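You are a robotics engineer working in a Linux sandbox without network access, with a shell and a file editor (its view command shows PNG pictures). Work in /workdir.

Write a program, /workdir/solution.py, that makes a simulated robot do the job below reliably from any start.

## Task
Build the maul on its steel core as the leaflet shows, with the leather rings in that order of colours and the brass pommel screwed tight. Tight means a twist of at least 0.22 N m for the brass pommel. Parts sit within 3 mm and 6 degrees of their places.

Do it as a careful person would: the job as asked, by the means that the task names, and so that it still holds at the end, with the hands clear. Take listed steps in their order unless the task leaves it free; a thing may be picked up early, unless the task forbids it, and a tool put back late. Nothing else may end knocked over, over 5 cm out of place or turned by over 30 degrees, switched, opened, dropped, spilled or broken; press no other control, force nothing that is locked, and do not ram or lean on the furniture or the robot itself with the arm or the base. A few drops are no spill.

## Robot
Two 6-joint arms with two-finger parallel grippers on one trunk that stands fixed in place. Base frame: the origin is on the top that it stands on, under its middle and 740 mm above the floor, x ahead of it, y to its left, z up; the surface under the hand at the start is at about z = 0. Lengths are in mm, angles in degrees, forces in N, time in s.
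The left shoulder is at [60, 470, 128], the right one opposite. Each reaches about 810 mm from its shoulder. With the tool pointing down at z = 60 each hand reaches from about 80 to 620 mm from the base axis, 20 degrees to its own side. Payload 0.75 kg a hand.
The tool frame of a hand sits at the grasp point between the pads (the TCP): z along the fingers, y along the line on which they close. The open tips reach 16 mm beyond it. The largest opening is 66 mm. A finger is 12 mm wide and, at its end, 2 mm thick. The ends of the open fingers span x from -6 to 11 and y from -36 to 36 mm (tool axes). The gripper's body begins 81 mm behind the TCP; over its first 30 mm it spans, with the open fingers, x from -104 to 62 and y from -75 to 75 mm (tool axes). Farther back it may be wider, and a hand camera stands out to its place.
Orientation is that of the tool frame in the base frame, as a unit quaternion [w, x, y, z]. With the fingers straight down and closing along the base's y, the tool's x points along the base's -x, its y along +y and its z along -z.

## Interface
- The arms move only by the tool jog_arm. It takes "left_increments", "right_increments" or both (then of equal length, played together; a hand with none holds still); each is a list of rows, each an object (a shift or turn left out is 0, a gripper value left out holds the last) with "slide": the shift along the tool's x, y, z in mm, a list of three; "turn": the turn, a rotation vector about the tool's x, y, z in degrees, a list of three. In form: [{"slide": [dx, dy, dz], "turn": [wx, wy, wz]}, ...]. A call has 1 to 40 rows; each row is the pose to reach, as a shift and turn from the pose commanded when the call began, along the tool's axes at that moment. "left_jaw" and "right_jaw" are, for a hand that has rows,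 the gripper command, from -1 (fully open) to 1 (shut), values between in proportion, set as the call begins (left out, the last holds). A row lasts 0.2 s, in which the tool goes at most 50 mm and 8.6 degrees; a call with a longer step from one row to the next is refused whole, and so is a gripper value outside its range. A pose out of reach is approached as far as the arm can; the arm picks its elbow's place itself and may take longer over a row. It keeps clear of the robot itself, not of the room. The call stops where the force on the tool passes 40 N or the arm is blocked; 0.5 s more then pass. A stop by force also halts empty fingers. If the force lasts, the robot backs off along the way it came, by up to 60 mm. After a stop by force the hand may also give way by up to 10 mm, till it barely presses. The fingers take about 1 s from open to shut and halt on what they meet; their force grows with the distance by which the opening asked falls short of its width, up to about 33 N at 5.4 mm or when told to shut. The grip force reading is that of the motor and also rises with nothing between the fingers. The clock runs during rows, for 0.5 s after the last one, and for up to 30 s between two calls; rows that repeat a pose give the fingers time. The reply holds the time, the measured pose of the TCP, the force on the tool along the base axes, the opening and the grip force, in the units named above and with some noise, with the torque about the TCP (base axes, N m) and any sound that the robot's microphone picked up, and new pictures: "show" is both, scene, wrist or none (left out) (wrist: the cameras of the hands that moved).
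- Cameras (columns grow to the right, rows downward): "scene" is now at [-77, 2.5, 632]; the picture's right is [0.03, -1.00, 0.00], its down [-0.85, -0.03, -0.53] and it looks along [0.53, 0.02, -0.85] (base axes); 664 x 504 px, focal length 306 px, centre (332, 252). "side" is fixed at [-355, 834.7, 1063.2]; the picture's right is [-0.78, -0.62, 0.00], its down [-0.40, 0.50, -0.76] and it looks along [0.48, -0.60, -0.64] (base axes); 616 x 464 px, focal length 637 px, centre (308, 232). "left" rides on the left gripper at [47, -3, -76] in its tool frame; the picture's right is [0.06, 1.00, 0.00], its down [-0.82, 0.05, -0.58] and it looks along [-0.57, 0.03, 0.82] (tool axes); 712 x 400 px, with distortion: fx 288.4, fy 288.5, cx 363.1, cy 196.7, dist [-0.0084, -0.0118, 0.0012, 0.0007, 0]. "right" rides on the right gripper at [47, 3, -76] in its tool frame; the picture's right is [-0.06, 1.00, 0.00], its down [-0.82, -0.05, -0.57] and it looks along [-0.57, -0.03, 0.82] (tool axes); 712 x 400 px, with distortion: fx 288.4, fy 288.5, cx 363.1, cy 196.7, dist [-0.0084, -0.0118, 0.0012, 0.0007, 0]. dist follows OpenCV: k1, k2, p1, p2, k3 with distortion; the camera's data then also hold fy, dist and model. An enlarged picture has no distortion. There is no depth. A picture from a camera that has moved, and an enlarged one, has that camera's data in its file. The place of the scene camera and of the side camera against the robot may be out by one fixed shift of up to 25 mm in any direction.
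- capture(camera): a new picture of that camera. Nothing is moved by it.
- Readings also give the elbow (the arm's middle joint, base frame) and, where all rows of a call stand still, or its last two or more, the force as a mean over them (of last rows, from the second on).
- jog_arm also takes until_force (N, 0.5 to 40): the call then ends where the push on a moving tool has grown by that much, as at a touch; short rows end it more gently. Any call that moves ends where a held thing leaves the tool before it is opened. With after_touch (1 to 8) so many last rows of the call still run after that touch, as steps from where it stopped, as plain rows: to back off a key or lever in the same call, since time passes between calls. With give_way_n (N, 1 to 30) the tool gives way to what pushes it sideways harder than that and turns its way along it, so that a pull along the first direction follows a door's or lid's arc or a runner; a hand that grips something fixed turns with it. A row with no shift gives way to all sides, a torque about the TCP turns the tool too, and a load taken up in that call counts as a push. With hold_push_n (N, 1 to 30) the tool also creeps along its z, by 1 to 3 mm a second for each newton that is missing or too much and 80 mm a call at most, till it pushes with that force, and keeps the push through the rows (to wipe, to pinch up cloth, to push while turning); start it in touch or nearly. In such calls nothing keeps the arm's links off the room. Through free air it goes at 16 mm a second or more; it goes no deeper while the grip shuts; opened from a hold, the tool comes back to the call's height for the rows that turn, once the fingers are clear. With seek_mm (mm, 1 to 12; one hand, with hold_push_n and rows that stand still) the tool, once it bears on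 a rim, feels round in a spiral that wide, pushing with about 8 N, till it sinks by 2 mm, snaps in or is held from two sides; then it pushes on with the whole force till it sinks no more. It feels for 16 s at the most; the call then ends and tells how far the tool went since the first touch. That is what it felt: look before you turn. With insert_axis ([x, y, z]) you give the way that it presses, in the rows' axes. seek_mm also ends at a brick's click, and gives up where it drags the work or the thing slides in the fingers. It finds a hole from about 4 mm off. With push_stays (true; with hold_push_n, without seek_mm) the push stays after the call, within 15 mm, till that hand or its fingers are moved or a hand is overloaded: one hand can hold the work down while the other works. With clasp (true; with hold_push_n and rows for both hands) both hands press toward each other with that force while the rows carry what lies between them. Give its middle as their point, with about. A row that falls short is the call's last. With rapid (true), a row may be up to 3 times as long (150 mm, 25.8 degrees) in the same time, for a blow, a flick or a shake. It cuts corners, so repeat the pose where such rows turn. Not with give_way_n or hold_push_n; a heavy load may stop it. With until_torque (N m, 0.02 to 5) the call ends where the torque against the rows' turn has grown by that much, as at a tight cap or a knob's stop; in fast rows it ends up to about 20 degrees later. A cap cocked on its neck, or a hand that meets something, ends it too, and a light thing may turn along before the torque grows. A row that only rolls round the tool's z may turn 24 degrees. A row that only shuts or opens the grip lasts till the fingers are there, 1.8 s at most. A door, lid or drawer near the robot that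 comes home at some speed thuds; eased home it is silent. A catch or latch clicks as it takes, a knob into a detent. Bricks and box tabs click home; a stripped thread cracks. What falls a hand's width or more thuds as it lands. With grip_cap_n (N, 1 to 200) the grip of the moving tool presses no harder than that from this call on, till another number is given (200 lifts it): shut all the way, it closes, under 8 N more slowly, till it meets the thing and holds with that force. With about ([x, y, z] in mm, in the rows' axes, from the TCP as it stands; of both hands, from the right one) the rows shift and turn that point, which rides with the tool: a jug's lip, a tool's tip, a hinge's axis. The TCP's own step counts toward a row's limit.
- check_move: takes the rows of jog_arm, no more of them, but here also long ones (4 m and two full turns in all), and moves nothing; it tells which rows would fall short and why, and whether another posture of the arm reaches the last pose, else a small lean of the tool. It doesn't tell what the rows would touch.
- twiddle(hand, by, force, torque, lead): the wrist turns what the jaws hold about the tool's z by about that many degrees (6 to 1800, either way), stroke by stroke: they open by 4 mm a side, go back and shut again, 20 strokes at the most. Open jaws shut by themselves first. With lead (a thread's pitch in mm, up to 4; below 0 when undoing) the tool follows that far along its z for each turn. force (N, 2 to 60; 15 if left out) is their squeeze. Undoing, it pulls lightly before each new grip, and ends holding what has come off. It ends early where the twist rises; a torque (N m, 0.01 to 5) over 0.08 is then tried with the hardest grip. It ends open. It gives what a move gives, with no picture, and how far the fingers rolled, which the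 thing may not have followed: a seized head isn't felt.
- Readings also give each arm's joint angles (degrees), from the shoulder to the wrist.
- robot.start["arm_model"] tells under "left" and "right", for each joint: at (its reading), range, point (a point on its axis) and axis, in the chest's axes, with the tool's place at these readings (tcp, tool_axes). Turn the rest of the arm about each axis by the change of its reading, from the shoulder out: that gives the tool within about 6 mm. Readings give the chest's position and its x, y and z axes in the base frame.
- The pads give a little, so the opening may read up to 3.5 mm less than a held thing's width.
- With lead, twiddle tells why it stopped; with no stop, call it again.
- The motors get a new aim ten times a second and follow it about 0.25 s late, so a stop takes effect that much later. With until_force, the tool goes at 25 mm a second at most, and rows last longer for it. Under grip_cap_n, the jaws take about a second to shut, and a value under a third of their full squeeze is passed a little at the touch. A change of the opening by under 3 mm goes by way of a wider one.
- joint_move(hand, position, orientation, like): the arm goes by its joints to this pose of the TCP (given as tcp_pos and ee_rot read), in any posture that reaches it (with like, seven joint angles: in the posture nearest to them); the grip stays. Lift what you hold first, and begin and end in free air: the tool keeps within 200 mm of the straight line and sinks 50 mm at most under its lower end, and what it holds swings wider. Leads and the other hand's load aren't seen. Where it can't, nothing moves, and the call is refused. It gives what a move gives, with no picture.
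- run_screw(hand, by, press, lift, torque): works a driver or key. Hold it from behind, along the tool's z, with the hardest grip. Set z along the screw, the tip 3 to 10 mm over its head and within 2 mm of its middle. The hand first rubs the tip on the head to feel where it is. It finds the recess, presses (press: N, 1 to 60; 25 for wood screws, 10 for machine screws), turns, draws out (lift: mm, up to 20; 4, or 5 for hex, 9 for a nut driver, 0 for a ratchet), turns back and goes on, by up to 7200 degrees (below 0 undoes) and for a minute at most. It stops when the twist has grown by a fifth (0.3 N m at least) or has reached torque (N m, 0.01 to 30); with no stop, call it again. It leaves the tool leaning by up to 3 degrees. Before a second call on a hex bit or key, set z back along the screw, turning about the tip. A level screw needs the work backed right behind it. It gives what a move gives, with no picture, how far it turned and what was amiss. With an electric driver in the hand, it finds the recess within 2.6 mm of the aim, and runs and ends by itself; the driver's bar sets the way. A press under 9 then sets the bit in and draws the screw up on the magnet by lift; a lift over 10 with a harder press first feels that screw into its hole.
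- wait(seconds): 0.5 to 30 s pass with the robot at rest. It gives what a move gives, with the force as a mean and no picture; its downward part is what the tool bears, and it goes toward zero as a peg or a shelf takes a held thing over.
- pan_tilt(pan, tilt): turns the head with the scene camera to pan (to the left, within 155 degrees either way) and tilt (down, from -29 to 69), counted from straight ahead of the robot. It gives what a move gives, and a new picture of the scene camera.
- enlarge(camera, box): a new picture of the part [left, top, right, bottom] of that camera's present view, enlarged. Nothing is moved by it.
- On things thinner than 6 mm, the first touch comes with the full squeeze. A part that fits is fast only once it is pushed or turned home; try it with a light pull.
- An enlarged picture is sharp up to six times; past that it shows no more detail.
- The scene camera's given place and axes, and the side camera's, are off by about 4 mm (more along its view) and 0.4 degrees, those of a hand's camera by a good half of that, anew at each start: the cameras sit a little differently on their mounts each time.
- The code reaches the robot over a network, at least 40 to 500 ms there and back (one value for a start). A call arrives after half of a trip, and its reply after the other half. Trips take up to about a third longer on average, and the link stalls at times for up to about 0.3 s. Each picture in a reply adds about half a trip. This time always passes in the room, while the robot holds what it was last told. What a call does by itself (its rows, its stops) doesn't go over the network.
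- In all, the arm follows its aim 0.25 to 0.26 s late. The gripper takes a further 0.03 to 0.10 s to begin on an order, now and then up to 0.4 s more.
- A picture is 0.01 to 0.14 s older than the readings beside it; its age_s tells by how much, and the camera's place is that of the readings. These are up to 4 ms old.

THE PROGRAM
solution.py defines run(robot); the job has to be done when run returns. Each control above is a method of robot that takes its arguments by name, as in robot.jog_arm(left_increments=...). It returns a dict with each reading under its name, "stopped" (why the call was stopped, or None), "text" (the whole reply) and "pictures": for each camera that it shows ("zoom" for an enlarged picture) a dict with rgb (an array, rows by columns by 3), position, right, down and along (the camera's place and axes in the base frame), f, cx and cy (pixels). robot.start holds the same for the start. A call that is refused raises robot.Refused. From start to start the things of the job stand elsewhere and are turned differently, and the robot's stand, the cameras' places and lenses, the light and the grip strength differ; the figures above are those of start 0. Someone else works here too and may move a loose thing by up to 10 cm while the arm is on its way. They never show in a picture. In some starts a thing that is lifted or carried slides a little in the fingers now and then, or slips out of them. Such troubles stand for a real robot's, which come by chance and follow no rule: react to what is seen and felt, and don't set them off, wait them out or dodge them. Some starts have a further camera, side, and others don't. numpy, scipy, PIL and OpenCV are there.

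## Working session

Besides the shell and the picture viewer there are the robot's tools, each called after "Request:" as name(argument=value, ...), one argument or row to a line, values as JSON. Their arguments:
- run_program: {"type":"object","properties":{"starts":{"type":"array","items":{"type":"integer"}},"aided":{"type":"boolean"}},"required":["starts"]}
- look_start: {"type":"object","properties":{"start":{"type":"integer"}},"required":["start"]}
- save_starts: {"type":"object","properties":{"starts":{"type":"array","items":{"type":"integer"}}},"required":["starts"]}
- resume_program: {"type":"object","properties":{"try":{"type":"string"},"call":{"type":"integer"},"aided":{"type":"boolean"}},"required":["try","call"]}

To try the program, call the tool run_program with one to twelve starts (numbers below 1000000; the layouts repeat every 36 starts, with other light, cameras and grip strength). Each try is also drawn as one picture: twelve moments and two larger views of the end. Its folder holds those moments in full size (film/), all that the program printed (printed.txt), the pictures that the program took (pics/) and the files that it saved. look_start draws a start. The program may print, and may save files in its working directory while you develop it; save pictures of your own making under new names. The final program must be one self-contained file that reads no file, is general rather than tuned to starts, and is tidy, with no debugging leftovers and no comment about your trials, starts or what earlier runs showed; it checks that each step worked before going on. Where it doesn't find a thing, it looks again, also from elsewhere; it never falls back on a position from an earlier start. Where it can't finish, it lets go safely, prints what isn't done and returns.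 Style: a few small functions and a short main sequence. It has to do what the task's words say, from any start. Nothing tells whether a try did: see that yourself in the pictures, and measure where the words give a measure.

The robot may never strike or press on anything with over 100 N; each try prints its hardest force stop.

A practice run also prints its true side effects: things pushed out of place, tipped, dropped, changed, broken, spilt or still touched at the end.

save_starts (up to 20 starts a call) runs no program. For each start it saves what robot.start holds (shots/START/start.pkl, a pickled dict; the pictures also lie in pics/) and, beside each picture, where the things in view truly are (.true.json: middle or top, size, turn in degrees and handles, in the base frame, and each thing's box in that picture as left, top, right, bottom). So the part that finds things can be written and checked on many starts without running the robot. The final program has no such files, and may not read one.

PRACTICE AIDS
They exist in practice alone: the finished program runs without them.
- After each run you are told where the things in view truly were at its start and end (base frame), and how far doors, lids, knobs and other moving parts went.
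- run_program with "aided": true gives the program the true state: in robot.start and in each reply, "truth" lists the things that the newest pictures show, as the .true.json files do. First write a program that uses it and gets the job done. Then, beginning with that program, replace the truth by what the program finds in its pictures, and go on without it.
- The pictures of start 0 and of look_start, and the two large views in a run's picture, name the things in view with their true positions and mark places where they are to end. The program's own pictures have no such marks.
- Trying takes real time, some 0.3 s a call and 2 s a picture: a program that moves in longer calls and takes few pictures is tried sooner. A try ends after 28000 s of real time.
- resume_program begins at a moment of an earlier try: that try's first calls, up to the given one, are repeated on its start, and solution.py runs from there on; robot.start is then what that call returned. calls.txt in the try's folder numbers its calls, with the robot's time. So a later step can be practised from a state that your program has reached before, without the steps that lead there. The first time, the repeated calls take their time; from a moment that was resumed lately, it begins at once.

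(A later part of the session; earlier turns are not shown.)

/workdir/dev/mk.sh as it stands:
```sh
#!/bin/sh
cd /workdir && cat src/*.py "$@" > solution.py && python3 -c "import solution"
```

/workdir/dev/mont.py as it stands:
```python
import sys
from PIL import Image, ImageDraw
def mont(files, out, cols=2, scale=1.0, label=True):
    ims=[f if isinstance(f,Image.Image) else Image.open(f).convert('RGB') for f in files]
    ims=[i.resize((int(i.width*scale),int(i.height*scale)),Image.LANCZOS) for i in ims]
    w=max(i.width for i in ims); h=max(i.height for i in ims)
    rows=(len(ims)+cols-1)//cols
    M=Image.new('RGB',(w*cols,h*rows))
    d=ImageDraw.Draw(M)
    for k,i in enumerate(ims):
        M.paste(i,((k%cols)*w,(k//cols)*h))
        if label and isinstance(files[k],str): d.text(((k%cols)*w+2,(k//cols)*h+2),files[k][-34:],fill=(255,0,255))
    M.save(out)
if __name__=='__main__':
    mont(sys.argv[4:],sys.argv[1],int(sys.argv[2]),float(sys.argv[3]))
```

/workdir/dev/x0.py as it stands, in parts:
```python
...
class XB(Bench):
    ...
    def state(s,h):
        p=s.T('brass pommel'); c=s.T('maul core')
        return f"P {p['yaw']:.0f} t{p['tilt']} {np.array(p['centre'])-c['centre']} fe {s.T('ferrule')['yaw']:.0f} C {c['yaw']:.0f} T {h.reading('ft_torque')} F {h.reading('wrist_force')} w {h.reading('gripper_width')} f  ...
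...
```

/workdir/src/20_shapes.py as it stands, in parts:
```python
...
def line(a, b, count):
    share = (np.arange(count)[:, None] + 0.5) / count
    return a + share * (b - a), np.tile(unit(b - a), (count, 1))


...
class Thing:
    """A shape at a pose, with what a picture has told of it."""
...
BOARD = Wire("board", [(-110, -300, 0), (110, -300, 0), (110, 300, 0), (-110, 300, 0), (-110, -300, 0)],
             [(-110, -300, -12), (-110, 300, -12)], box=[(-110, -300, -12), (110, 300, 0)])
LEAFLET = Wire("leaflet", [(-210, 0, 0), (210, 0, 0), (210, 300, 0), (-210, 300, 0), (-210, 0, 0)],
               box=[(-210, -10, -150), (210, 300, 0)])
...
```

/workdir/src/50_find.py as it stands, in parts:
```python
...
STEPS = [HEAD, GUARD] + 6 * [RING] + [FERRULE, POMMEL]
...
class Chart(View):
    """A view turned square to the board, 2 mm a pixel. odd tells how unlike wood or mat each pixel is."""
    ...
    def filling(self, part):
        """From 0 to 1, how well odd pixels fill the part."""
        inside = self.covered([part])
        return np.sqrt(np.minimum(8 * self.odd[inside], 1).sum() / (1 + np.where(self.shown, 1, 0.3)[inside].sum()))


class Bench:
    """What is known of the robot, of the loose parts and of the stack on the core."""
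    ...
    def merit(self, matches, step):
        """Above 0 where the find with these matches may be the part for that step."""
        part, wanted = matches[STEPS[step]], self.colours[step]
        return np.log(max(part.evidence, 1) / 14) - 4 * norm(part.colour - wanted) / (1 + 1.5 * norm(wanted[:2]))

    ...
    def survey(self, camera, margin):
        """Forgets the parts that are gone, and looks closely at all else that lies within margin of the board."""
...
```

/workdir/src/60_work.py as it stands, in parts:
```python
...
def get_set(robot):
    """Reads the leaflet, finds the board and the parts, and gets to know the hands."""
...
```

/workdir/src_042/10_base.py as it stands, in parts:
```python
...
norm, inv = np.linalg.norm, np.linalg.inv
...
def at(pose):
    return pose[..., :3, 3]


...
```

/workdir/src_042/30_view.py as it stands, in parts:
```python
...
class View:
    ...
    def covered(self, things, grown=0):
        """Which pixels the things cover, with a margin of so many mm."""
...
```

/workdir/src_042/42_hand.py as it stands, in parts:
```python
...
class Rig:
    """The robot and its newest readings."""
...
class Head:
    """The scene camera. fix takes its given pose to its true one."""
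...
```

```bash
cd /workdir && cut -c1-900 runs/047_start27/log.txt; sed -n 1,400p runs/047_start27/calls.txt | cut -c1-150 | awk 'NR%12==0'; cat runs/047_start27/pics/010_zoom.json
```

```text
axis [ 0.2 -0.1 57.3]
200 head kept 10 of 10 FALSE9[352. 417.  20.]/0.6/s0.47 FALSE3[237. 403.  18.]/0.0/s0.45 FALSE1[301. 362.  19.]/1.0/s0.51 FALSE1[318. 440.  22.]/0.4/s0.38 FALSE3[364. 371.  17.]/0.3/s0.44 FALSE3[190. 441.  18.]/0.9/s0.64 33s
200 left kept 0 of 0 3:3mm/1.8 5:8mm/2.1 9:9mm/1.1 1:5mm/1.7 6:9mm/2.0 8:10mm/1.9 7:12mm/2.1 7:3mm/1.8 FALSE1[128. 154.  20.]/1.5/s0.78 4:9mm/1.3 FALSE6[ 202. -261.   30.]/0.2/s0.71 FALSE1[ 414. -235.   20.]/1.1/s0.57 FALSE6[202. 155.  30.]/0.4/s0.60 FALSE6[ 229. -482.   14.]/0.5/s0.64 FALSE6[ 283. -481.   14.]/0.5/s0.67 FALSE4[ 320. -479.   14.]/0.4/s0.62 FALSE6[393. 140.  31.]/0.7/s0.61 35s
200 right kept 0 of 0 FALSE3[318. 404.  14.]/0.8/s0.57 FALSE1[258. 446.  16.]/0.9/s0.40 FALSE1[306. 333.  16.]/0.3/s0.57 1:3mm/1.8 FALSE9[265. 352.  17.]/0.1/s0.42 FALSE1[369. 428.  14.]/0.7/s0.39 FALSE1[206. 425.  15.]/1.3/s0.45 7:14mm/1.7 2:4mm/1.7 6:7mm/1.6 FALSE9[301. 449.  16.]/1.1/s0.46 5:8mm/1.3 8:8mm/1.5 3:4mm/2.2 4:6mm/1.7 FALSE6[321. 194.  27.]/0.5/s0.61 FALSE6[273. 195.  27.]/0.9/s0.60(ferrule) FALSE1[243. 227.  28.]/0.1/s0.55 31s
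300 head kept 10 of 10 FALSE1[247. 415.  22.]/0.1/s0.33 FALSE1[343. 491.  21.]/0.9/s0.46 FALSE1[291. 364.  19.]/1.1/s0.50 FALSE1[190. 416.  18.]/0.6/s0.51 FALSE1[306. 503.  21.]/1.0/s0.41 FALSE1[259. 495.  19.]/0.4/s0.36 FALSE3[368. 377.  18.]/0.4/s0.52 FALSE1[368. 447.  21.]/1.2/s0.51 FALSE3[249. 376.  18.]/0.3/s0.45 FALSE4[ -68. -533.   18.]/1.1/s0.60 FALSE6[ 682. -356.   17.]/1.2/s0.60 FALSE6[ 682. -264.   17.]/1.1/s0.60 FALSE6[682. -26.  17.]/1.0/s0.59 FALSE6[ 682. -207.   17.]/1.2/s0.60 FALSE4[ -64. -467.   18.]/1.4/s0.61 FALSE4[682.  34.  17.]/1.2/s0.59 FALSE6[682. -96.  17.]/1.2/s0.61 FALSE6[ 682. -418.   17.]/1.1/s0.60 FALSE0[ 692. -179.   43.]/0.9/s0.35 FALSE6[ 682. -470.   17.]/1.1/s0.60 FALSE1[-71. 467.  18.]/0.3/s0.50 FALSE6[ 682. -583.   17.]/1.1/s0.60 FALSE1[ 676. -523.   19.]/0.8/s0.56 37s
300 left kept 4 of 10 5:8mm/2.1 9:9mm/1.0 6:9mm/2.0 8:10mm/1.7 7:12mm/2.1 FALSE8[ 662. -626.   10.]/1.4/s0.49 FALSE6[ 566. -631.   13.]/1.1/s0.62 FALSE6[ 530. -633.   13.]/1.0/s0.61 FALSE8[ 487. -634.   10.]/1.1/s0.49 FALSE0[ 694. -380.   31.]/1.2/s0.38 FALSE6[ 699. -562.   17.]/1.1/s0.60 FALSE6[ 171. -647.   13.]/1.1/s0.61 FALSE6[ 244. -647.   17.]/1.0/s0.56 FALSE6[ 126. -663.   17.]/0.9/s0.58 4:9mm/1.4 FALSE6[ 409. -310.   15.]/1.0/s0.54 FALSE6[ 202. -252.   30.]/0.4/s0.76 FALSE1[202. 150.  34.]/0.2/s0.53 FALSE6[ 281. -481.   14.]/0.4/s0.65 36s
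300 right kept 9 of 10 FALSE1[362. 442.  13.]/1.4/s0.53 FALSE1[257. 445.  16.]/1.1/s0.42 FALSE9[322. 451.  17.]/1.4/s0.55 FALSE3[300. 339.  15.]/0.6/s0.59 FALSE9[230. 362.  19.]/0.5/s0.46 FALSE1[343. 329.  16.]/0.8/s0.45 7:14mm/1.7 FALSE0[289. 561.  27.]/1.7/s0.41 FALSE8[213. 525.  10.]/0.9/s0.53 FALSE0[357. 538.  27.]/2.3/s0.52 FALSE6[460. 518.  14.]/0.4/s0.45 FALSE6[ 677. -186.   17.]/1.2/s0.61 FALSE0[ 687. -246.   43.]/1.5/s0.43 FALSE6[ 680. -323.   17.]/1.3/s0.65 FALSE6[161. 528.  14.]/1.2/s0.55 FALSE1[ 676. -141.   16.]/0.6/s0.51 FALSE1[297. 226.  28.]/0.2/s0.57 33s
12 19.1 s enlarge
24 44.8 s jog_arm
36 94.2 s jog_arm
48 116.9 s enlarge
60 143.1 s enlarge
72 167.3 s enlarge
84 192.0 s enlarge
96 214.8 s enlarge
108 236.6 s enlarge
120 257.3 s enlarge
132 280.8 s enlarge
144 306.8 s enlarge
156 330.2 s enlarge
168 354.6 s enlarge
180 376.5 s enlarge
192 399.3 s enlarge
{"position": [-71.5, -0.1, 637.7], "right": [-0.0008, -1.0, 0.0], "down": [-0.8088, 0.0006, -0.5881], "along": [0.5881, -0.0005, -0.8088], "f": 266.8, "cx": 332.0, "cy": 252.0, "age_s": 0.1}
```

```bash
cd /workdir && cat > dev/x5.py <<'EOF'


import pickle
def run(robot):
    b=get_set(robot); T=robot.capture(camera='scene')['truth']
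    rig=b.head.rig; mos={}
    for cam in ('scene','left','right'):
        L=robot.start['pictures'][cam]; H,W=L['rgb'].shape[:2]; tiles=[]
        for i in range(6):
            for j in range(6):
                z=robot.enlarge(camera=cam,box=[W*i/6,H*j/6,W*(i+1)/6,H*(j+1)/6])['pictures']['zoom']
                z=dict(z); z['rgb']=cv2.imencode('.jpg',z['rgb'],[cv2.IMWRITE_JPEG_QUALITY,96])[1]; tiles.append(z)
        mos[cam]=tiles
    pickle.dump(dict(T=T,mos=mos,start={k:v for k,v in robot.start.items()},readings={k:v for k,v in rig.readings.items() if k!='pictures'},
        board=b.board.pose,leaflet=b.leaflet.pose,colours=b.colours,head={k:v for k,v in vars(b.head).items() if k!='rig'},
        hands=[{k:v for k,v in vars(h).items() if k!='rig'} for h in b.hands]),open('state.pkl','wb'))
EOF
dev/mk.sh dev/x5.py; df -h /workdir | tail -1; du -sh runs
```

```text
/dev/vda        252G  9.2G   72G  12% /
7.6G	runs
```

Request:
run_program(
  starts=[20,21,22,23,24,27,28,31],
  aided=true,
)

```text
start 20: the program ran to its end; ended at 99 s after 149 calls; force stops 0; side effects: none; picture: runs/048_start20/film.png
truly, at the start (base frame, mm): maul head middle [274.0, 131.0, 47.0], turned -95.0 degrees; brass guard middle [156.0, -14.0, 7.0], turned 142.0 degrees; leather grip ring middle [288.0, -241.0, 21.0], turned -62.0 degrees; leather grip ring middle [242.0, 383.0, 9.0], turned -32.0 degrees; leather grip ring middle [392.0, 102.0, 21.0], turned -77.0 degrees; leather grip ring middle [373.0, 32.0, 21.0], turned 177.0 degrees; leather grip ring middle [445.0, 190.0, 9.0], turned -79.0 degrees; leather grip ring middle [445.0, 126.0, 9.0], turned 89.0 degrees; ferrule middle [393.0, -65.0, 17.0], turned -90.0 degrees; brass pommel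 middle [206.0, 144.0, 23.0], turned 165.0 degrees; maul core middle [310.0, 55.0, 122.0], turned -90.0 degrees; maul kit board middle [310.0, 55.0, 12.0], turned -90.0 degrees; leaflet middle [587.0, 346.0, 133.0], turned -89.0 degrees; polishing cloth middle [331.0, -449.0, 15.0], its own corners [[405.0, -444.0, 1.0], [331.0, -400.0, 8.0], [192.0, -394.0, 1.0], [358.0, -523.0, 1.0]], 32% lying open
truly, at the end (base frame, mm): maul head middle [274.0, 131.0, 47.0], turned -95.0 degrees; brass guard middle [156.0, -14.0, 7.0], turned 142.0 degrees; leather grip ring middle [288.0, -241.0, 21.0], turned -62.0 degrees; leather grip ring middle [242.0, 383.0, 9.0], turned -32.0 degrees; leather grip ring middle [392.0, 102.0, 21.0], turned -77.0 degrees; leather grip ring middle [373.0, 32.0, 21.0], turned 177.0 degrees; leather grip ring middle [445.0, 190.0, 9.0], turned -79.0 degrees; leather grip ring middle [445.0, 126.0, 9.0], turned 89.0 degrees; ferrule middle [393.0, -65.0, 17.0], turned -90.0 degrees; brass pommel middle [206.0, 144.0, 23.0], turned 165.0 degrees; polishing cloth middle [305.0, 533.0, 15.0], its own corners [[346.0, 479.0, 1.0], [384.0, 604.0, 1.0], [378.0, 605.0, 1.0], [206.0, 561.0, 1.0]], 36% lying open; polishing cloth middle [331.0, -449.0, 15.0], its own corners [[405.0, -444.0, 1.0], [331.0, -400.0, 8.0], [192.0, -394.0, 1.0], [358.0, -523.0, 1.0]], 32% lying open; maul core middle [310.0, 55.0, 122.0], turned -90.0 degrees; leaflet middle [587.0, 346.0, 133.0], turned -89.0 degrees; maul kit board middle [310.0, 55.0, 12.0], turned -90.0 degrees

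start 21: the program ran to its end; ended at 114 s after 148 calls; force stops 0; side effects: none; picture: runs/048_start21/film.png
truly, at the start (base frame, mm): maul head middle [379.0, 318.0, 26.0], turned 4.0 degrees; brass guard middle [433.0, -136.0, 14.0], turned 34.0 degrees; leather grip ring middle [234.0, -78.0, 21.0], turned 6.0 degrees; leather grip ring middle [171.0, -129.0, 9.0], turned 43.0 degrees; leather grip ring middle [444.0, -3.0, 16.0], turned -99.0 degrees; leather grip ring middle [191.0, 210.0, 16.0], turned -112.0 degrees; leather grip ring middle [192.0, -231.0, 16.0], turned -33.0 degrees; leather grip ring middle [254.0, 146.0, 21.0], turned 139.0 degrees; ferrule middle [262.0, -155.0, 17.0], turned 136.0 degrees; brass pommel middle [366.0, -319.0, 23.0], turned 46.0 degrees; maul core middle [310.0, -45.0, 122.0], turned -90.0 degrees; maul kit board middle [310.0, -45.0, 12.0], turned -90.0 degrees; leaflet middle [578.0, 301.0, 133.0], turned -90.0 degrees; polishing cloth middle [331.0, -549.0, 15.0], its own corners [[406.0, -544.0, 1.0], [331.0, -500.0, 8.0], [192.0, -494.0, 1.0], [358.0, -623.0, 1.0]], 32% lying open
truly, at the end (base frame, mm): maul head middle [379.0, 318.0, 26.0], turned 4.0 degrees; brass guard middle [433.0, -136.0, 14.0], turned 34.0 degrees; leather grip ring middle [234.0, -78.0, 21.0], turned 6.0 degrees; leather grip ring middle [171.0, -129.0, 9.0], turned 43.0 degrees; leather grip ring middle [444.0, -3.0, 16.0], turned -99.0 degrees; leather grip ring middle [191.0, 210.0, 16.0], turned -112.0 degrees; leather grip ring middle [192.0, -231.0, 16.0], turned -33.0 degrees; leather grip ring middle [254.0, 146.0, 21.0], turned 139.0 degrees; ferrule middle [262.0, -155.0, 17.0], turned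 136.0 degrees; brass pommel middle [366.0, -319.0, 23.0], turned 46.0 degrees; polishing cloth middle [305.0, 433.0, 15.0], its own corners [[346.0, 379.0, 1.0], [384.0, 504.0, 1.0], [378.0, 505.0, 1.0], [205.0, 461.0, 1.0]], 36% lying open; polishing cloth middle [331.0, -549.0, 15.0], its own corners [[406.0, -544.0, 1.0], [331.0, -500.0, 8.0], [192.0, -494.0, 1.0], [358.0, -623.0, 1.0]], 32% lying open; maul core middle [310.0, -45.0, 122.0], turned -90.0 degrees; leaflet middle [578.0, 301.0, 133.0], turned -90.0 degrees; maul kit board middle [310.0, -45.0, 12.0], turned -90.0 degrees

start 22: the program ran to its end; ended at 117 s after 148 calls; force stops 0; side effects: none; picture: runs/048_start22/film.png
truly, at the start (base frame, mm): maul head middle [451.0, 359.0, 26.0], turned -180.0 degrees; brass guard middle [230.0, -194.0, 13.0], turned 53.0 degrees; leather grip ring middle [452.0, 27.0, 21.0], turned 132.0 degrees; leather grip ring middle [493.0, 126.0, 9.0], turned -159.0 degrees; leather grip ring middle [288.0, -323.0, 9.0], turned -146.0 degrees; leather grip ring middle [240.0, 265.0, 16.0], turned -90.0 degrees; leather grip ring middle [482.0, -106.0, 15.0], turned -31.0 degrees; leather grip ring middle [231.0, 140.0, 9.0], turned 12.0 degrees; ferrule middle [404.0, 208.0, 17.0], turned 118.0 degrees; brass pommel middle [492.0, -203.0, 11.0], turned 121.0 degrees; maul core middle [360.0, 5.0, 122.0], turned -90.0 degrees; maul kit board middle [360.0, 5.0, 12.0], turned -90.0 degrees; leaflet middle [641.0, 311.0, 133.0], turned -89.0 degrees; polishing cloth middle [355.0, 483.0, 15.0], its own corners [[396.0, 429.0, 1.0], [434.0, 554.0, 1.0], [428.0, 555.0, 1.0], [256.0, 511.0, 1.0]], 36% lying open; polishing cloth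 middle [381.0, -499.0, 15.0], its own corners [[455.0, -494.0, 1.0], [381.0, -450.0, 8.0], [242.0, -444.0, 1.0], [408.0, -573.0, 1.0]], 32% lying open
truly, at the end (base frame, mm): maul head middle [451.0, 359.0, 26.0], turned -180.0 degrees; brass guard middle [230.0, -194.0, 13.0], turned 53.0 degrees; leather grip ring middle [452.0, 27.0, 21.0], turned 132.0 degrees; leather grip ring middle [493.0, 126.0, 9.0], turned -159.0 degrees; leather grip ring middle [288.0, -323.0, 9.0], turned -146.0 degrees; leather grip ring middle [240.0, 265.0, 16.0], turned -90.0 degrees; leather grip ring middle [482.0, -106.0, 15.0], turned -31.0 degrees; leather grip ring middle [231.0, 140.0, 9.0], turned 12.0 degrees; ferrule middle [404.0, 208.0, 17.0], turned 118.0 degrees; brass pommel middle [492.0, -203.0, 11.0], turned 121.0 degrees; polishing cloth middle [355.0, 483.0, 15.0], its own corners [[396.0, 429.0, 1.0], [434.0, 554.0, 1.0], [428.0, 555.0, 1.0], [256.0, 511.0, 1.0]], 36% lying open; polishing cloth middle [381.0, -499.0, 15.0], its own corners [[455.0, -494.0, 1.0], [381.0, -450.0, 8.0], [242.0, -444.0, 1.0], [408.0, -573.0, 1.0]], 32% lying open; maul core middle [360.0, 5.0, 122.0], turned -90.0 degrees; leaflet middle [641.0, 311.0, 133.0], turned -89.0 degrees; maul kit board middle [360.0, 5.0, 12.0], turned -90.0 degrees

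start 23: the program ran to its end; ended at 93 s after 149 calls; force stops 0; side effects: none; picture: runs/048_start23/film.png
truly, at the start (base frame, mm): maul head middle [253.0, 385.0, 40.0], turned -42.0 degrees; brass guard middle [465.0, 111.0, 19.0], turned 67.0 degrees; leather grip ring middle [494.0, 263.0, 9.0], turned 144.0 degrees; leather grip ring middle [301.0, 81.0, 21.0], turned 179.0 degrees; leather grip ring middle [357.0, 0.0, 21.0], turned 178.0 degrees; leather grip ring middle [260.0, 312.0, 21.0], turned -175.0 degrees; leather grip ring middle [264.0, -118.0, 21.0], turned -166.0 degrees; leather grip ring middle [241.0, 0.0, 16.0], turned 22.0 degrees; ferrule middle [406.0, 390.0, 5.0], turned 79.0 degrees; brass pommel middle [350.0, 149.0, 23.0], turned 100.0 degrees; polishing cloth middle [381.0, -449.0, 15.0], its own corners [[455.0, -444.0, 1.0], [381.0, -400.0, 8.0], [242.0, -394.0, 1.0], [408.0, -523.0, 1.0]], 32% lying open; polishing cloth middle [355.0, 533.0, 15.0], its own corners [[396.0, 479.0, 1.0], [434.0, 604.0, 1.0], [428.0, 605.0, 1.0], [256.0, 561.0, 1.0]], 36% lying open; maul core middle [360.0, 55.0, 122.0], turned -90.0 degrees; leaflet middle [640.0, 363.0, 133.0], turned -91.0 degrees; maul kit board middle [360.0, 55.0, 12.0], turned -90.0 degrees
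truly, at the end (base frame, mm): maul head middle [253.0, 385.0, 40.0], turned -42.0 degrees; brass guard middle [465.0, 111.0, 19.0], turned 67.0 degrees; leather grip ring middle [494.0, 263.0, 9.0], turned 144.0 degrees; leather grip ring middle [301.0, 81.0, 21.0], turned 179.0 degrees; leather grip ring middle [357.0, 0.0, 21.0], turned 178.0 degrees; leather grip ring middle [260.0, 312.0, 21.0], turned -175.0 degrees; leather grip ring middle [264.0, -118.0, 21.0], turned -166.0 degrees; leather grip ring middle [241.0, 0.0, 16.0], turned 22.0 degrees; ferrule middle [406.0, 390.0, 5.0], turned 79.0 degrees; brass pommel middle [350.0, 149.0, 23.0], turned 100.0 degrees; polishing cloth middle [355.0, 533.0, 15.0], its own corners [[396.0, 479.0, 1.0], [434.0, 604.0, 1.0], [428.0, 605.0, 1.0], [256.0, 561.0, 1.0]], 36% lying open; polishing cloth middle [381.0, -449.0, 15.0], its own corners [[455.0, -444.0, 1.0], [381.0, -400.0, 8.0], [242.0, -394.0, 1.0], [408.0, -523.0, 1.0]], 32% lying open; maul core middle [360.0, 55.0, 122.0], turned -90.0 degrees; leaflet middle [640.0, 363.0, 133.0], turned -91.0 degrees; maul kit board middle [360.0, 55.0, 12.0], turned -90.0 degrees

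start 24: the program ran to its end; ended at 153 s after 148 calls; force stops 0; side effects: none; picture: runs/048_start24/film.png
truly, at the start (base frame, mm): maul head middle [325.0, 126.0, 47.0], turned 6.0 degrees; brass guard middle [179.0, 66.0, 13.0], turned -38.0 degrees; leather grip ring middle [213.0, -173.0, 21.0], turned -146.0 degrees; leather grip ring middle [444.0, 61.0, 16.0], turned -85.0 degrees; leather grip ring middle [273.0, -270.0, 16.0], turned 0.0 degrees; leather grip ring middle [205.0, 256.0, 21.0], turned 12.0 degrees; leather grip ring middle [312.0, -135.0, 21.0], turned 79.0 degrees; leather grip ring middle [299.0, 195.0, 21.0], turned 115.0 degrees; ferrule middle [196.0, -69.0, 15.0], turned -104.0 degrees; brass pommel middle [398.0, -123.0, 23.0], turned -155.0 degrees; maul core middle [310.0, 55.0, 122.0], turned -90.0 degrees; maul kit board middle [310.0, 55.0, 12.0], turned -90.0 degrees; polishing cloth middle [331.0, -449.0, 15.0], its own corners [[405.0, -444.0, 1.0], [331.0, -400.0, 8.0], [192.0, -394.0, 1.0], [358.0, -523.0, 1.0]], 32% lying open
truly, at the end (base frame, mm): maul head middle [325.0, 126.0, 47.0], turned 6.0 degrees; brass guard middle [179.0, 66.0, 13.0], turned -38.0 degrees; leather grip ring middle [213.0, -173.0, 21.0], turned -146.0 degrees; leather grip ring middle [444.0, 61.0, 16.0], turned -85.0 degrees; leather grip ring middle [273.0, -270.0, 16.0], turned 0.0 degrees; leather grip ring middle [205.0, 256.0, 21.0], turned 12.0 degrees; leather grip ring middle [312.0, -135.0, 21.0], turned 79.0 degrees; leather grip ring middle [299.0, 195.0, 21.0], turned 115.0 degrees; ferrule middle [196.0, -69.0, 15.0], turned -104.0 degrees; brass pommel middle [398.0, -123.0, 23.0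], turned -155.0 degrees; polishing cloth middle [305.0, 533.0, 15.0], its own corners [[346.0, 479.0, 1.0], [384.0, 604.0, 1.0], [378.0, 605.0, 1.0], [206.0, 561.0, 1.0]], 36% lying open; polishing cloth middle [331.0, -449.0, 15.0], its own corners [[405.0, -444.0, 1.0], [331.0, -400.0, 8.0], [192.0, -394.0, 1.0], [358.0, -523.0, 1.0]], 32% lying open; maul core middle [310.0, 55.0, 122.0], turned -90.0 degrees; leaflet middle [588.0, 379.0, 133.0], turned -88.0 degrees; maul kit board middle [310.0, 55.0, 12.0], turned -90.0 degrees

start 27: the program ran to its end; ended at 170 s after 148 calls; force stops 0; side effects: none; picture: runs/048_start27/film.png
truly, at the start (base frame, mm): maul head middle [133.0, 185.0, 26.0], turned 86.0 degrees; brass guard middle [300.0, -146.0, 19.0], turned 67.0 degrees; leather grip ring middle [286.0, 13.0, 21.0], turned 172.0 degrees; leather grip ring middle [175.0, -92.0, 9.0], turned 129.0 degrees; leather grip ring middle [445.0, -104.0, 9.0], turned 153.0 degrees; leather grip ring middle [325.0, 127.0, 21.0], turned 37.0 degrees; leather grip ring middle [452.0, -32.0, 9.0], turned -133.0 degrees; leather grip ring middle [415.0, 225.0, 21.0], turned -55.0 degrees; ferrule middle [271.0, 177.0, 17.0], turned -177.0 degrees; brass pommel middle [251.0, -281.0, 23.0], turned -146.0 degrees; maul core middle [310.0, -45.0, 122.0], turned -90.0 degrees; maul kit board middle [310.0, -45.0, 12.0], turned -90.0 degrees; leaflet middle [561.0, 274.0, 133.0], turned -93.0 degrees; polishing cloth middle [305.0, 433.0, 15.0], its own corners [[346.0, 379.0, 1.0], [384.0, 504.0, 1.0], [378.0, 505.0, 1.0], [206.0, 461.0, 1.0]], 36% lying open
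truly, at the end (base frame, mm): maul head middle [133.0, 185.0, 26.0], turned 86.0 degrees; brass guard middle [300.0, -146.0, 19.0], turned 67.0 degrees; leather grip ring middle [286.0, 13.0, 21.0], turned 172.0 degrees; leather grip ring middle [175.0, -92.0, 9.0], turned 129.0 degrees; leather grip ring middle [445.0, -104.0, 9.0], turned 153.0 degrees; leather grip ring middle [325.0, 127.0, 21.0], turned 37.0 degrees; leather grip ring middle [452.0, -32.0, 9.0], turned -133.0 degrees; leather grip ring middle [415.0, 225.0, 21.0], turned -55.0 degrees; ferrule middle [271.0, 177.0, 17.0], turned -177.0 degrees; brass pommel middle [251.0, -281.0, 23.0], turned -146.0 degrees; polishing cloth middle [305.0, 433.0, 15.0], its own corners [[346.0, 379.0, 1.0], [384.0, 504.0, 1.0], [378.0, 505.0, 1.0], [206.0, 461.0, 1.0]], 36% lying open; polishing cloth middle [331.0, -549.0, 15.0], its own corners [[405.0, -544.0, 1.0], [331.0, -500.0, 8.0], [192.0, -494.0, 1.0], [358.0, -623.0, 1.0]], 32% lying open; leaflet middle [561.0, 274.0, 133.0], turned -93.0 degrees; maul core middle [310.0, -45.0, 122.0], turned -90.0 degrees; maul kit board middle [310.0, -45.0, 12.0], turned -90.0 degrees

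start 28: the program ran to its end; ended at 102 s after 150 calls; force stops 0; side effects: none; picture: runs/048_start28/film.png
truly, at the start (base frame, mm): maul head middle [438.0, 209.0, 47.0], turned 149.0 degrees; brass guard middle [214.0, 62.0, 7.0], turned 134.0 degrees; leather grip ring middle [218.0, -154.0, 9.0], turned 58.0 degrees; leather grip ring middle [233.0, 248.0, 9.0], turned 164.0 degrees; leather grip ring middle [487.0, 44.0, 9.0], turned 9.0 degrees; leather grip ring middle [323.0, -53.0, 21.0], turned 12.0 degrees; leather grip ring middle [491.0, -146.0, 9.0], turned -114.0 degrees; leather grip ring middle [315.0, 331.0, 9.0], turned 48.0 degrees; ferrule middle [474.0, 111.0, 15.0], turned 116.0 degrees; brass pommel middle [231.0, -231.0, 11.0], turned 10.0 degrees; maul core middle [360.0, 5.0, 122.0], turned -90.0 degrees; maul kit board middle [360.0, 5.0, 12.0], turned -90.0 degrees; leaflet middle [612.0, 318.0, 133.0], turned -88.0 degrees; polishing cloth middle [354.0, 483.0, 15.0], its own corners [[396.0, 429.0, 1.0], [434.0, 554.0, 1.0], [428.0, 555.0, 1.0], [255.0, 512.0, 1.0]], 36% lying open
truly, at the end (base frame, mm): maul head middle [438.0, 209.0, 47.0], turned 149.0 degrees; brass guard middle [214.0, 62.0, 7.0], turned 134.0 degrees; leather grip ring middle [218.0, -154.0, 9.0], turned 58.0 degrees; leather grip ring middle [233.0, 248.0, 9.0], turned 164.0 degrees; leather grip ring middle [487.0, 44.0, 9.0], turned 9.0 degrees; leather grip ring middle [323.0, -53.0, 21.0], turned 12.0 degrees; leather grip ring middle [491.0, -146.0, 9.0], turned -114.0 degrees; leather grip ring middle [315.0, 331.0, 9.0], turned 48.0 degrees; ferrule middle [474.0, 111.0, 15.0], turned 116.0 degrees; brass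 pommel middle [231.0, -231.0, 11.0], turned 10.0 degrees; polishing cloth middle [354.0, 483.0, 15.0], its own corners [[396.0, 429.0, 1.0], [434.0, 554.0, 1.0], [428.0, 555.0, 1.0], [255.0, 512.0, 1.0]], 36% lying open; polishing cloth middle [381.0, -499.0, 15.0], its own corners [[456.0, -494.0, 1.0], [381.0, -450.0, 8.0], [242.0, -444.0, 1.0], [408.0, -573.0, 1.0]], 32% lying open; leaflet middle [612.0, 318.0, 133.0], turned -88.0 degrees; maul core middle [360.0, 5.0, 122.0], turned -90.0 degrees; maul kit board middle [360.0, 5.0, 12.0], turned -90.0 degrees

start 31: the program ran to its end; ended at 156 s after 148 calls; force stops 0; side effects: none; picture: runs/048_start31/film.png
truly, at the start (base frame, mm): maul head middle [473.0, 70.0, 40.0], turned -50.0 degrees; brass guard middle [357.0, -290.0, 19.0], turned -53.0 degrees; leather grip ring middle [180.0, -191.0, 9.0], turned 78.0 degrees; leather grip ring middle [453.0, -121.0, 9.0], turned -133.0 degrees; leather grip ring middle [295.0, -175.0, 21.0], turned -169.0 degrees; leather grip ring middle [210.0, 278.0, 9.0], turned 67.0 degrees; leather grip ring middle [161.0, 66.0, 9.0], turned -29.0 degrees; leather grip ring middle [395.0, -5.0, 21.0], turned -158.0 degrees; ferrule middle [355.0, 312.0, 5.0], turned 125.0 degrees; brass pommel middle [187.0, -57.0, 17.0], turned -161.0 degrees; maul core middle [310.0, -45.0, 122.0], turned -90.0 degrees; maul kit board middle [310.0, -45.0, 12.0], turned -90.0 degrees; leaflet middle [589.0, 238.0, 133.0], turned -88.0 degrees; polishing cloth middle [305.0, 433.0, 15.0], its own corners [[346.0, 379.0, 1.0], [384.0, 504.0, 1.0], [378.0, 505.0, 1.0], [206.0, 461.0, 1.0]], 36% lying open
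truly, at the end (base frame, mm): maul head middle [473.0, 70.0, 40.0], turned -50.0 degrees; brass guard middle [357.0, -290.0, 19.0], turned -53.0 degrees; leather grip ring middle [180.0, -191.0, 9.0], turned 78.0 degrees; leather grip ring middle [453.0, -121.0, 9.0], turned -133.0 degrees; leather grip ring middle [295.0, -175.0, 21.0], turned -169.0 degrees; leather grip ring middle [210.0, 278.0, 9.0], turned 67.0 degrees; leather grip ring middle [161.0, 66.0, 9.0], turned -29.0 degrees; leather grip ring middle [395.0, -5.0, 21.0], turned -158.0 degrees; ferrule middle [355.0, 312.0, 5.0], turned 125.0 degrees; brass pommel middle [187.0, -57.0, 17.0], turned -161.0 degrees; polishing cloth middle [305.0, 433.0, 15.0], its own corners [[346.0, 379.0, 1.0], [384.0, 504.0, 1.0], [378.0, 505.0, 1.0], [206.0, 461.0, 1.0]], 36% lying open; polishing cloth middle [331.0, -549.0, 15.0], its own corners [[405.0, -544.0, 1.0], [331.0, -500.0, 8.0], [192.0, -494.0, 1.0], [358.0, -623.0, 1.0]], 32% lying open; maul core middle [310.0, -45.0, 122.0], turned -90.0 degrees; leaflet middle [589.0, 238.0, 133.0], turned -88.0 degrees; maul kit board middle [310.0, -45.0, 12.0], turned -90.0 degrees
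```

```bash
cd /workdir && ls -la runs/048_start20/state.pkl && cat > dev/fake.py <<'EOF'
import pickle, sys, time
sys.path.insert(0,'/workdir')
import types, glob
S=types.ModuleType('S'); sys.modules['S']=S
exec(compile(''.join(open(f).read() for f in sorted(glob.glob('/workdir/src/*.py'))),'all.py','exec'),S.__dict__)
globals().update({k:v for k,v in vars(S).items() if not k.startswith('__')})
np.set_printoptions(precision=1, suppress=True, linewidth=220)
cv2.setNumThreads(1)
class Fake:
    class Refused(Exception): pass
    def __init__(s,D):
        s.start=D['start']; s.m={}
        for cam,tiles in D['mos'].items():
            L=s.start['pictures'][cam]; H,W=L['rgb'].shape[:2]
            big=np.zeros((6*H,6*W,3),np.uint8)
            for k,z in enumerate(tiles):
                im=cv2.imdecode(z['rgb'],1); i,j=divmod(k,6)
                big[j*H:(j+1)*H,i*W:(i+1)*W]=cv2.resize(im,(W,H)) if im.shape[:2]!=(H,W) else im
            s.m[cam]=big,tiles[0]
    def enlarge(s,camera,box):
        big,z=s.m[camera]; H,W=big.shape[0]//6,big.shape[1]//6
        l,t,r,b=np.round(np.array(box)*6).astype(int); k=W/(r-l)
        im=cv2.resize(big[t:b,l:r],(W,H),interpolation=cv2.INTER_AREA)
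        if k<0.7: im=cv2.GaussianBlur(im,(0,0),0.7)
        return {'pictures':{'zoom':{**z,'rgb':im,'f':z['f']*k,'cx':(z['cx']-l)*k,'cy':(z['cy']-t)*k}}}
def load(n):
    D=pickle.load(open(f'/workdir/runs/048_start{n}/state.pkl','rb'))
    rig=Rig(Fake(D)); rig.readings.update(D['readings'])
    b=object.__new__(Bench); b.head=Head(rig); vars(b.head).update(D['head']); b.hands=[]
    for d in D['hands']:
        h=object.__new__(Hand); vars(h).update(d); h.rig=rig; b.hands.append(h)
    b.board=Thing(BOARD,D['board']); b.leaflet=Thing(LEAFLET,D['leaflet']); b.colours=D['colours']; b.finds=[]; b.grasps=[]; b.step=0
    return b,[t for t in D['T'] if 'centre' in t and t['name'] in ('maul head','leather grip ring','brass guard','ferrule','brass pommel')]
EOF
cat > dev/s1.py <<'EOF'
exec(open('/workdir/dev/fake.py').read())
n=int(sys.argv[1]); b,T=load(n); ims=[]
def init(s,view,board,margin,hiding,_f=Chart.__init__):
    _f(s,view,board,margin,hiding)
    im=s.rgb.copy(); im[~s.shown]//=2; im[~s.shown,2]=120
    ims.append(np.vstack([im[...,::-1],np.dstack(3*[np.uint8(s.odd*600)])]))
Chart.__init__=init
Bench.inspect=lambda s,c,ch,p,u: cv2.circle(u,p,11,0,-1)
for cam in (b.head,*b.hands): b.survey(cam,200)
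cv2.imwrite('/tmp/m.png',np.hstack(ims))
EOF
python3 dev/s1.py 27
```

```text
-rw-r--r-- 1 agent agent 10110376 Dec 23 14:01 runs/048_start20/state.pkl
```

View /tmp/m.png

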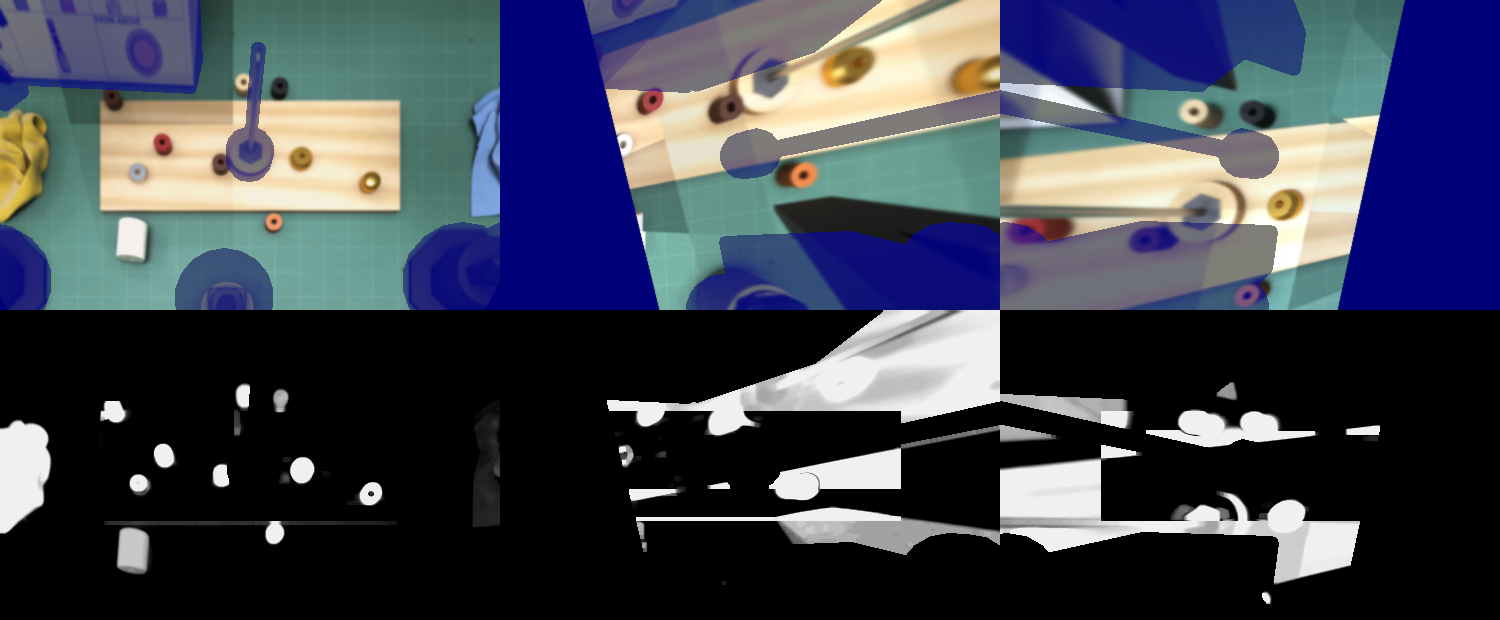

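```bash
cd /workdir && python3 -c "
import pickle
D=pickle.load(open('runs/048_start27/state.pkl','rb'))
for z in D['mos']['left'][:3]+D['mos']['left'][14:16]: print({k:v for k,v in z.items() if k!='rgb'})
"; grep -l '"f": 2[5-9]' runs/047_start27/pics/*zoom.json | head -5 | xargs tail -n1
```

```text
{'position': array([242.9, 317.5, 342.7]), 'right': array([0.9792, 0.199 , 0.0389]), 'down': array([ 0.0698, -0.5113,  0.8566]), 'along': array([ 0.1903, -0.8361, -0.5145]), 'f': 1319.7, 'cx': 1854.5, 'cy': 1006.9, 'age_s': 0.1}
{'position': array([242.9, 317.5, 342.7]), 'right': array([0.9792, 0.199 , 0.039 ]), 'down': array([ 0.0698, -0.5112,  0.8566]), 'along': array([ 0.1903, -0.8361, -0.5145]), 'f': 1434.7, 'cx': 1948.1, 'cy': 709.8, 'age_s': 0.118}
{'position': array([242.9, 317.5, 342.7]), 'right': array([0.9792, 0.199 , 0.039 ]), 'down': array([ 0.0697, -0.5112,  0.8566]), 'along': array([ 0.1904, -0.8361, -0.5144]), 'f': 1488.9, 'cx': 1992.5, 'cy': 366.2, 'age_s': 0.093}
{'position': array([242.8, 317.6, 342.8]), 'right': array([0.9792, 0.1989, 0.0394]), 'down': array([ 0.0693, -0.5108,  0.8569]), 'along': array([ 0.1905, -0.8364, -0.5139]), 'f': 1712.1, 'cx': 752.0, 'cy': 378.0, 'age_s': 0.088}
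{'position': array([242.8, 317.6, 342.9]), 'right': array([0.9792, 0.1989, 0.0394]), 'down': array([ 0.0692, -0.5108,  0.8569]), 'along': array([ 0.1905, -0.8364, -0.5139]), 'f': 1714.5, 'cx': 752.2, 'cy': -19.1, 'age_s': 0.096}
==> runs/047_start27/pics/010_zoom.json <==
{"position": [-71.5, -0.1, 637.7], "right": [-0.0008, -1.0, 0.0], "down": [-0.8088, 0.0006, -0.5881], "along": [0.5881, -0.0005, -0.8088], "f": 266.8, "cx": 332.0, "cy": 252.0, "age_s": 0.1}
==> runs/047_start27/pics/013_zoom.json <==
{"position": [-71.5, -0.1, 637.7], "right": [-0.0008, -1.0, 0.0], "down": [-0.8088, 0.0006, -0.5881], "along": [0.5881, -0.0005, -0.8088], "f": 266.8, "cx": 332.0, "cy": 252.0, "age_s": 0.11}
==> runs/047_start27/pics/086_zoom.json <==
{"position": [242.4, 317.1, 343.3], "right": [0.979, 0.199, 0.0436], "down": [0.0663, -0.5139, 0.8553], "along": [0.1926, -0.8344, -0.5163], "f": 257.9, "cx": 362.7, "cy": 196.7, "age_s": 0.091}
==> runs/047_start27/pics/117_zoom.json <==
{"position": [231.5, -414.4, 344.1], "right": [-0.9643, 0.2582, 0.0581], "down": [0.1848, 0.4997, 0.8463], "along": [0.1894, 0.8268, -0.5296], "f": 257.9, "cx": 362.7, "cy": 196.7, "age_s": 0.101}
==> runs/047_start27/pics/176_zoom.json <==
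{"position": [242.2, 317.3, 343.7], "right": [0.9792, 0.1982, 0.0449], "down": [0.0646, -0.513, 0.856], "along": [0.1926, -0.8352, -0.515], "f": 257.9, "cx": 362.7, "cy": 196.7, "age_s": 0.098}
```

```bash
cd /workdir && python3 - <<'EOF'
s=open('dev/fake.py').read()
a=s.index("            for k,z in enumerate(tiles):"); b=s.index("    def enlarge")
s=s[:a]+'''            z0={**tiles[0],'f':6*L['f'],'cx':6*L['cx'],'cy':6*L['cy']}
            for z in tiles:
                im=cv2.imdecode(z['rgb'],1); k=z0['f']/z['f']; im=cv2.copyMakeBorder(im,4,4,4,4,cv2.BORDER_REPLICATE)
                M=np.array([[k,0,z0['cx']-.5-k*(z['cx']+3.5)],[0,k,z0['cy']-.5-k*(z['cy']+3.5)]])
                l,t=np.maximum(M[:,2],0).astype(int); r,b=np.minimum(M[:,2]+k*np.array(im.shape[1::-1]),(6*W,6*H)).astype(int)
                M[:,2]-=(l,t); sub=big[t:b,l:r].copy()
                cv2.warpAffine(im,M,(r-l,b-t),sub,borderMode=cv2.BORDER_TRANSPARENT); big[t:b,l:r]=sub
            s.m[cam]=big,z0
'''+s[b:]
open('dev/fake.py','w').write(s)
EOF
python3 dev/s1.py 27; cp /tmp/m.png /tmp/m1.png;  python3 dev/s1.py 22; python3 dev/mont.py /tmp/m.png 1 1 /tmp/m1.png /tmp/m.png
```

```text
(no output)
```

View /tmp/m.png

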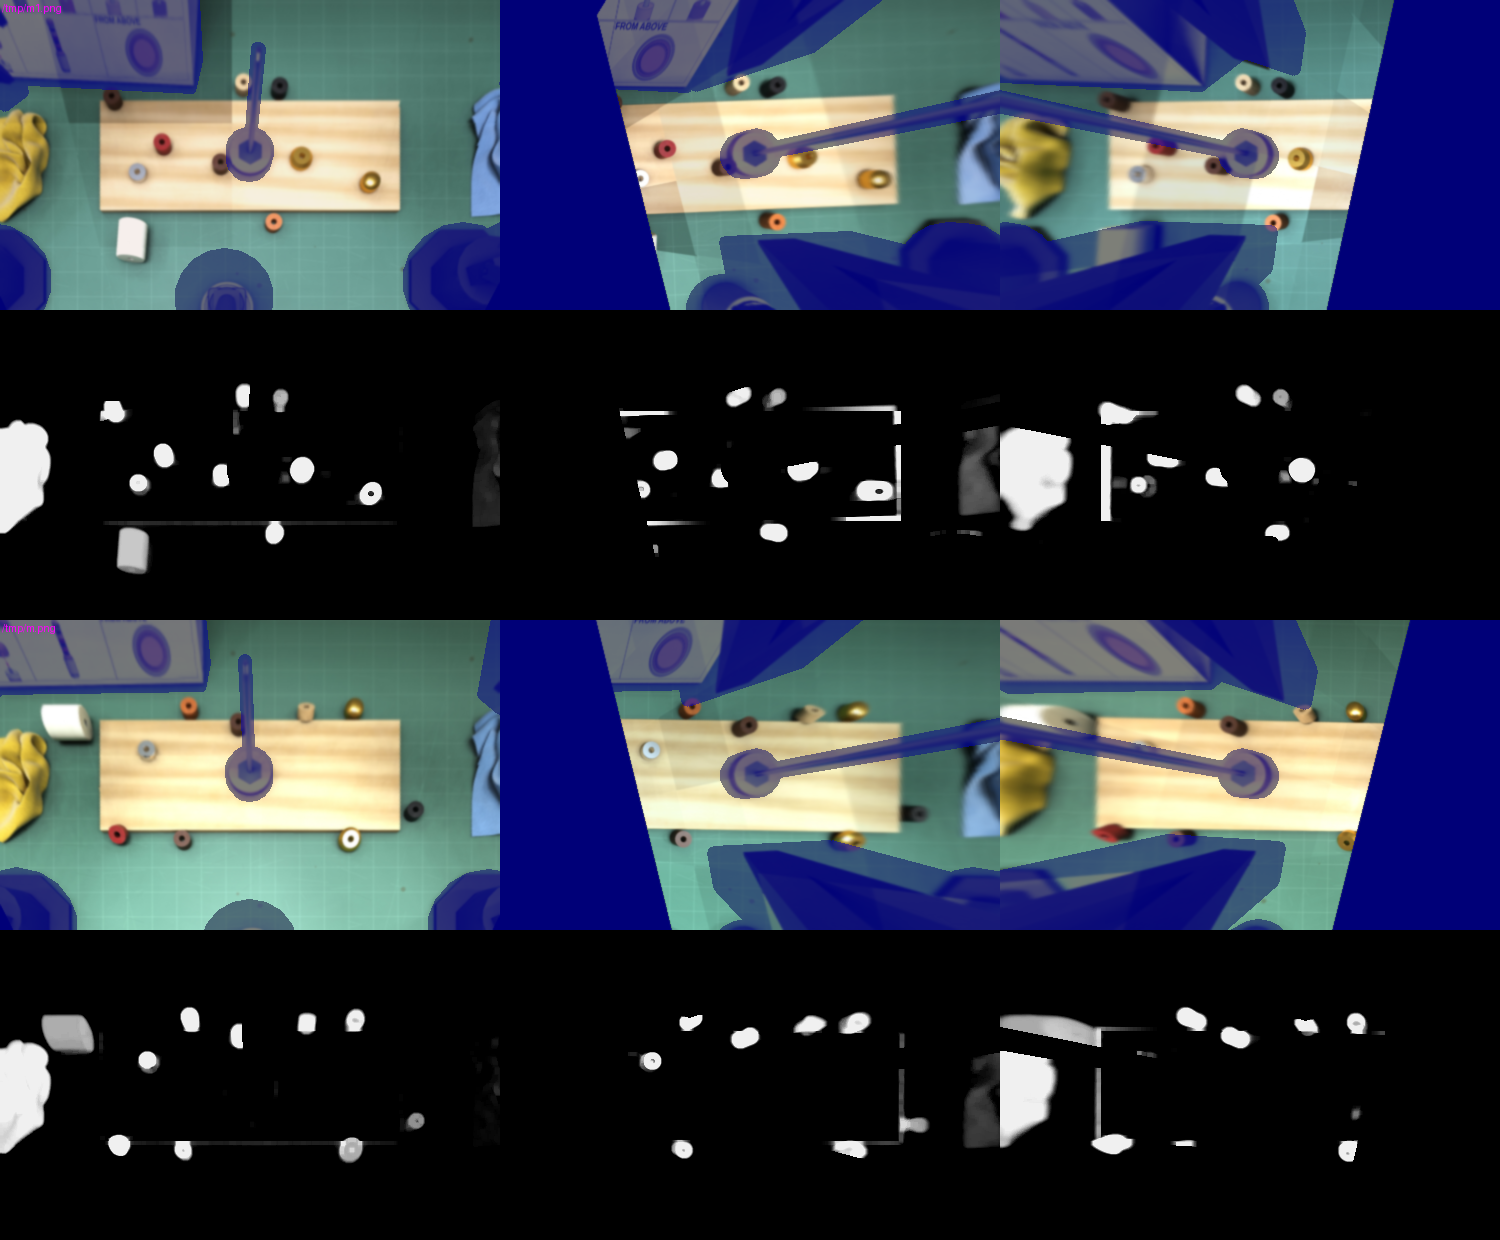

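```bash
cd /workdir && cat > dev/s2.py <<'EOF'
exec(open('/workdir/dev/fake.py').read())
NAMES = {'head': 'maul head', 'leather ring': 'leather grip ring'}
rows=[]
def inspect(self, camera, chart, pixel, unexplained,_f=Bench.inspect):
    n=len(self.finds); before=unexplained.copy(); _f(self,camera,chart,pixel,unexplained)
    if len(self.finds)>n:
        m=self.finds[-1]; s=max(range(10),key=lambda s:self.merit(m,s)); p=m[STEPS[s]]
        d,name=min((norm(at(p.pose)-t['centre']),t['name']) for t in T)
        ring=chart.covered([p],24)&~chart.covered([p],8)&chart.shown
        crowd=np.minimum(8*chart.odd[ring],1).sum()/(1+ring.sum())
        rows.append((N,getattr(camera,'side','head'),s,d<22,name==NAMES.get(p.shape.name,p.shape.name),d,self.merit(m,s),p.score,chart.filling(p),crowd,at(p.pose)))
Bench.inspect=inspect
for N in sys.argv[2:]:
    b,T=load(N)
    for cam in (b.head,*b.hands):
        b.finds=[]; b.survey(cam,200)
pickle.dump(rows,open(sys.argv[1],'wb'))
EOF
export OMP_NUM_THREADS=1 OPENBLAS_NUM_THREADS=1; time (python3 dev/s2.py /tmp/a.pkl 20 21 22 23 & python3 dev/s2.py /tmp/b.pkl 24 27 28 31; wait)
cat > dev/s3.py <<'EOF'
import pickle,numpy as np,cv2
R=pickle.load(open('/tmp/a.pkl','rb'))+pickle.load(open('/tmp/b.pkl','rb'))
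ims=[]
for head in (True,False):
    row=[]
    for (i,j,si,sj,lab) in ((7,9,1,1,'score/crowd'),(7,8,1,1,'score/fill'),(7,6,1,3,'score/merit3')):
        im=np.full((420,420,3),255,np.uint8)
        for k in range(11): cv2.line(im,(10+40*k,10),(10+40*k,410),(220,)*3); cv2.line(im,(10,10+40*k),(410,10+40*k),(220,)*3)
        for r in R:
            if (r[1]=='head')==head: cv2.circle(im,(int(10+400*r[i]/si),int(410-400*r[j]/sj)),3,(0,160,0) if r[3] and r[4] else (255,0,0) if r[3] else (0,0,255),-1)
        cv2.putText(im,('head ' if head else 'hand ')+lab,(15,25),0,.5,(0,0,0)); row.append(im)
    ims.append(np.hstack(row))
cv2.imwrite('/tmp/m.png',np.vstack(ims))
for head in (True,False): print(head,[sum((r[1]=='head')==head and (r[3],r[3] and r[4])==k for r in R) for k in ((True,True),(True,False),(False,False))])
EOF
python3 dev/s3.py
```

```text
True [74, 4, 52]
False [120, 3, 94]
real	6m11.043s
user	12m11.652s
sys	0m1.431s
```

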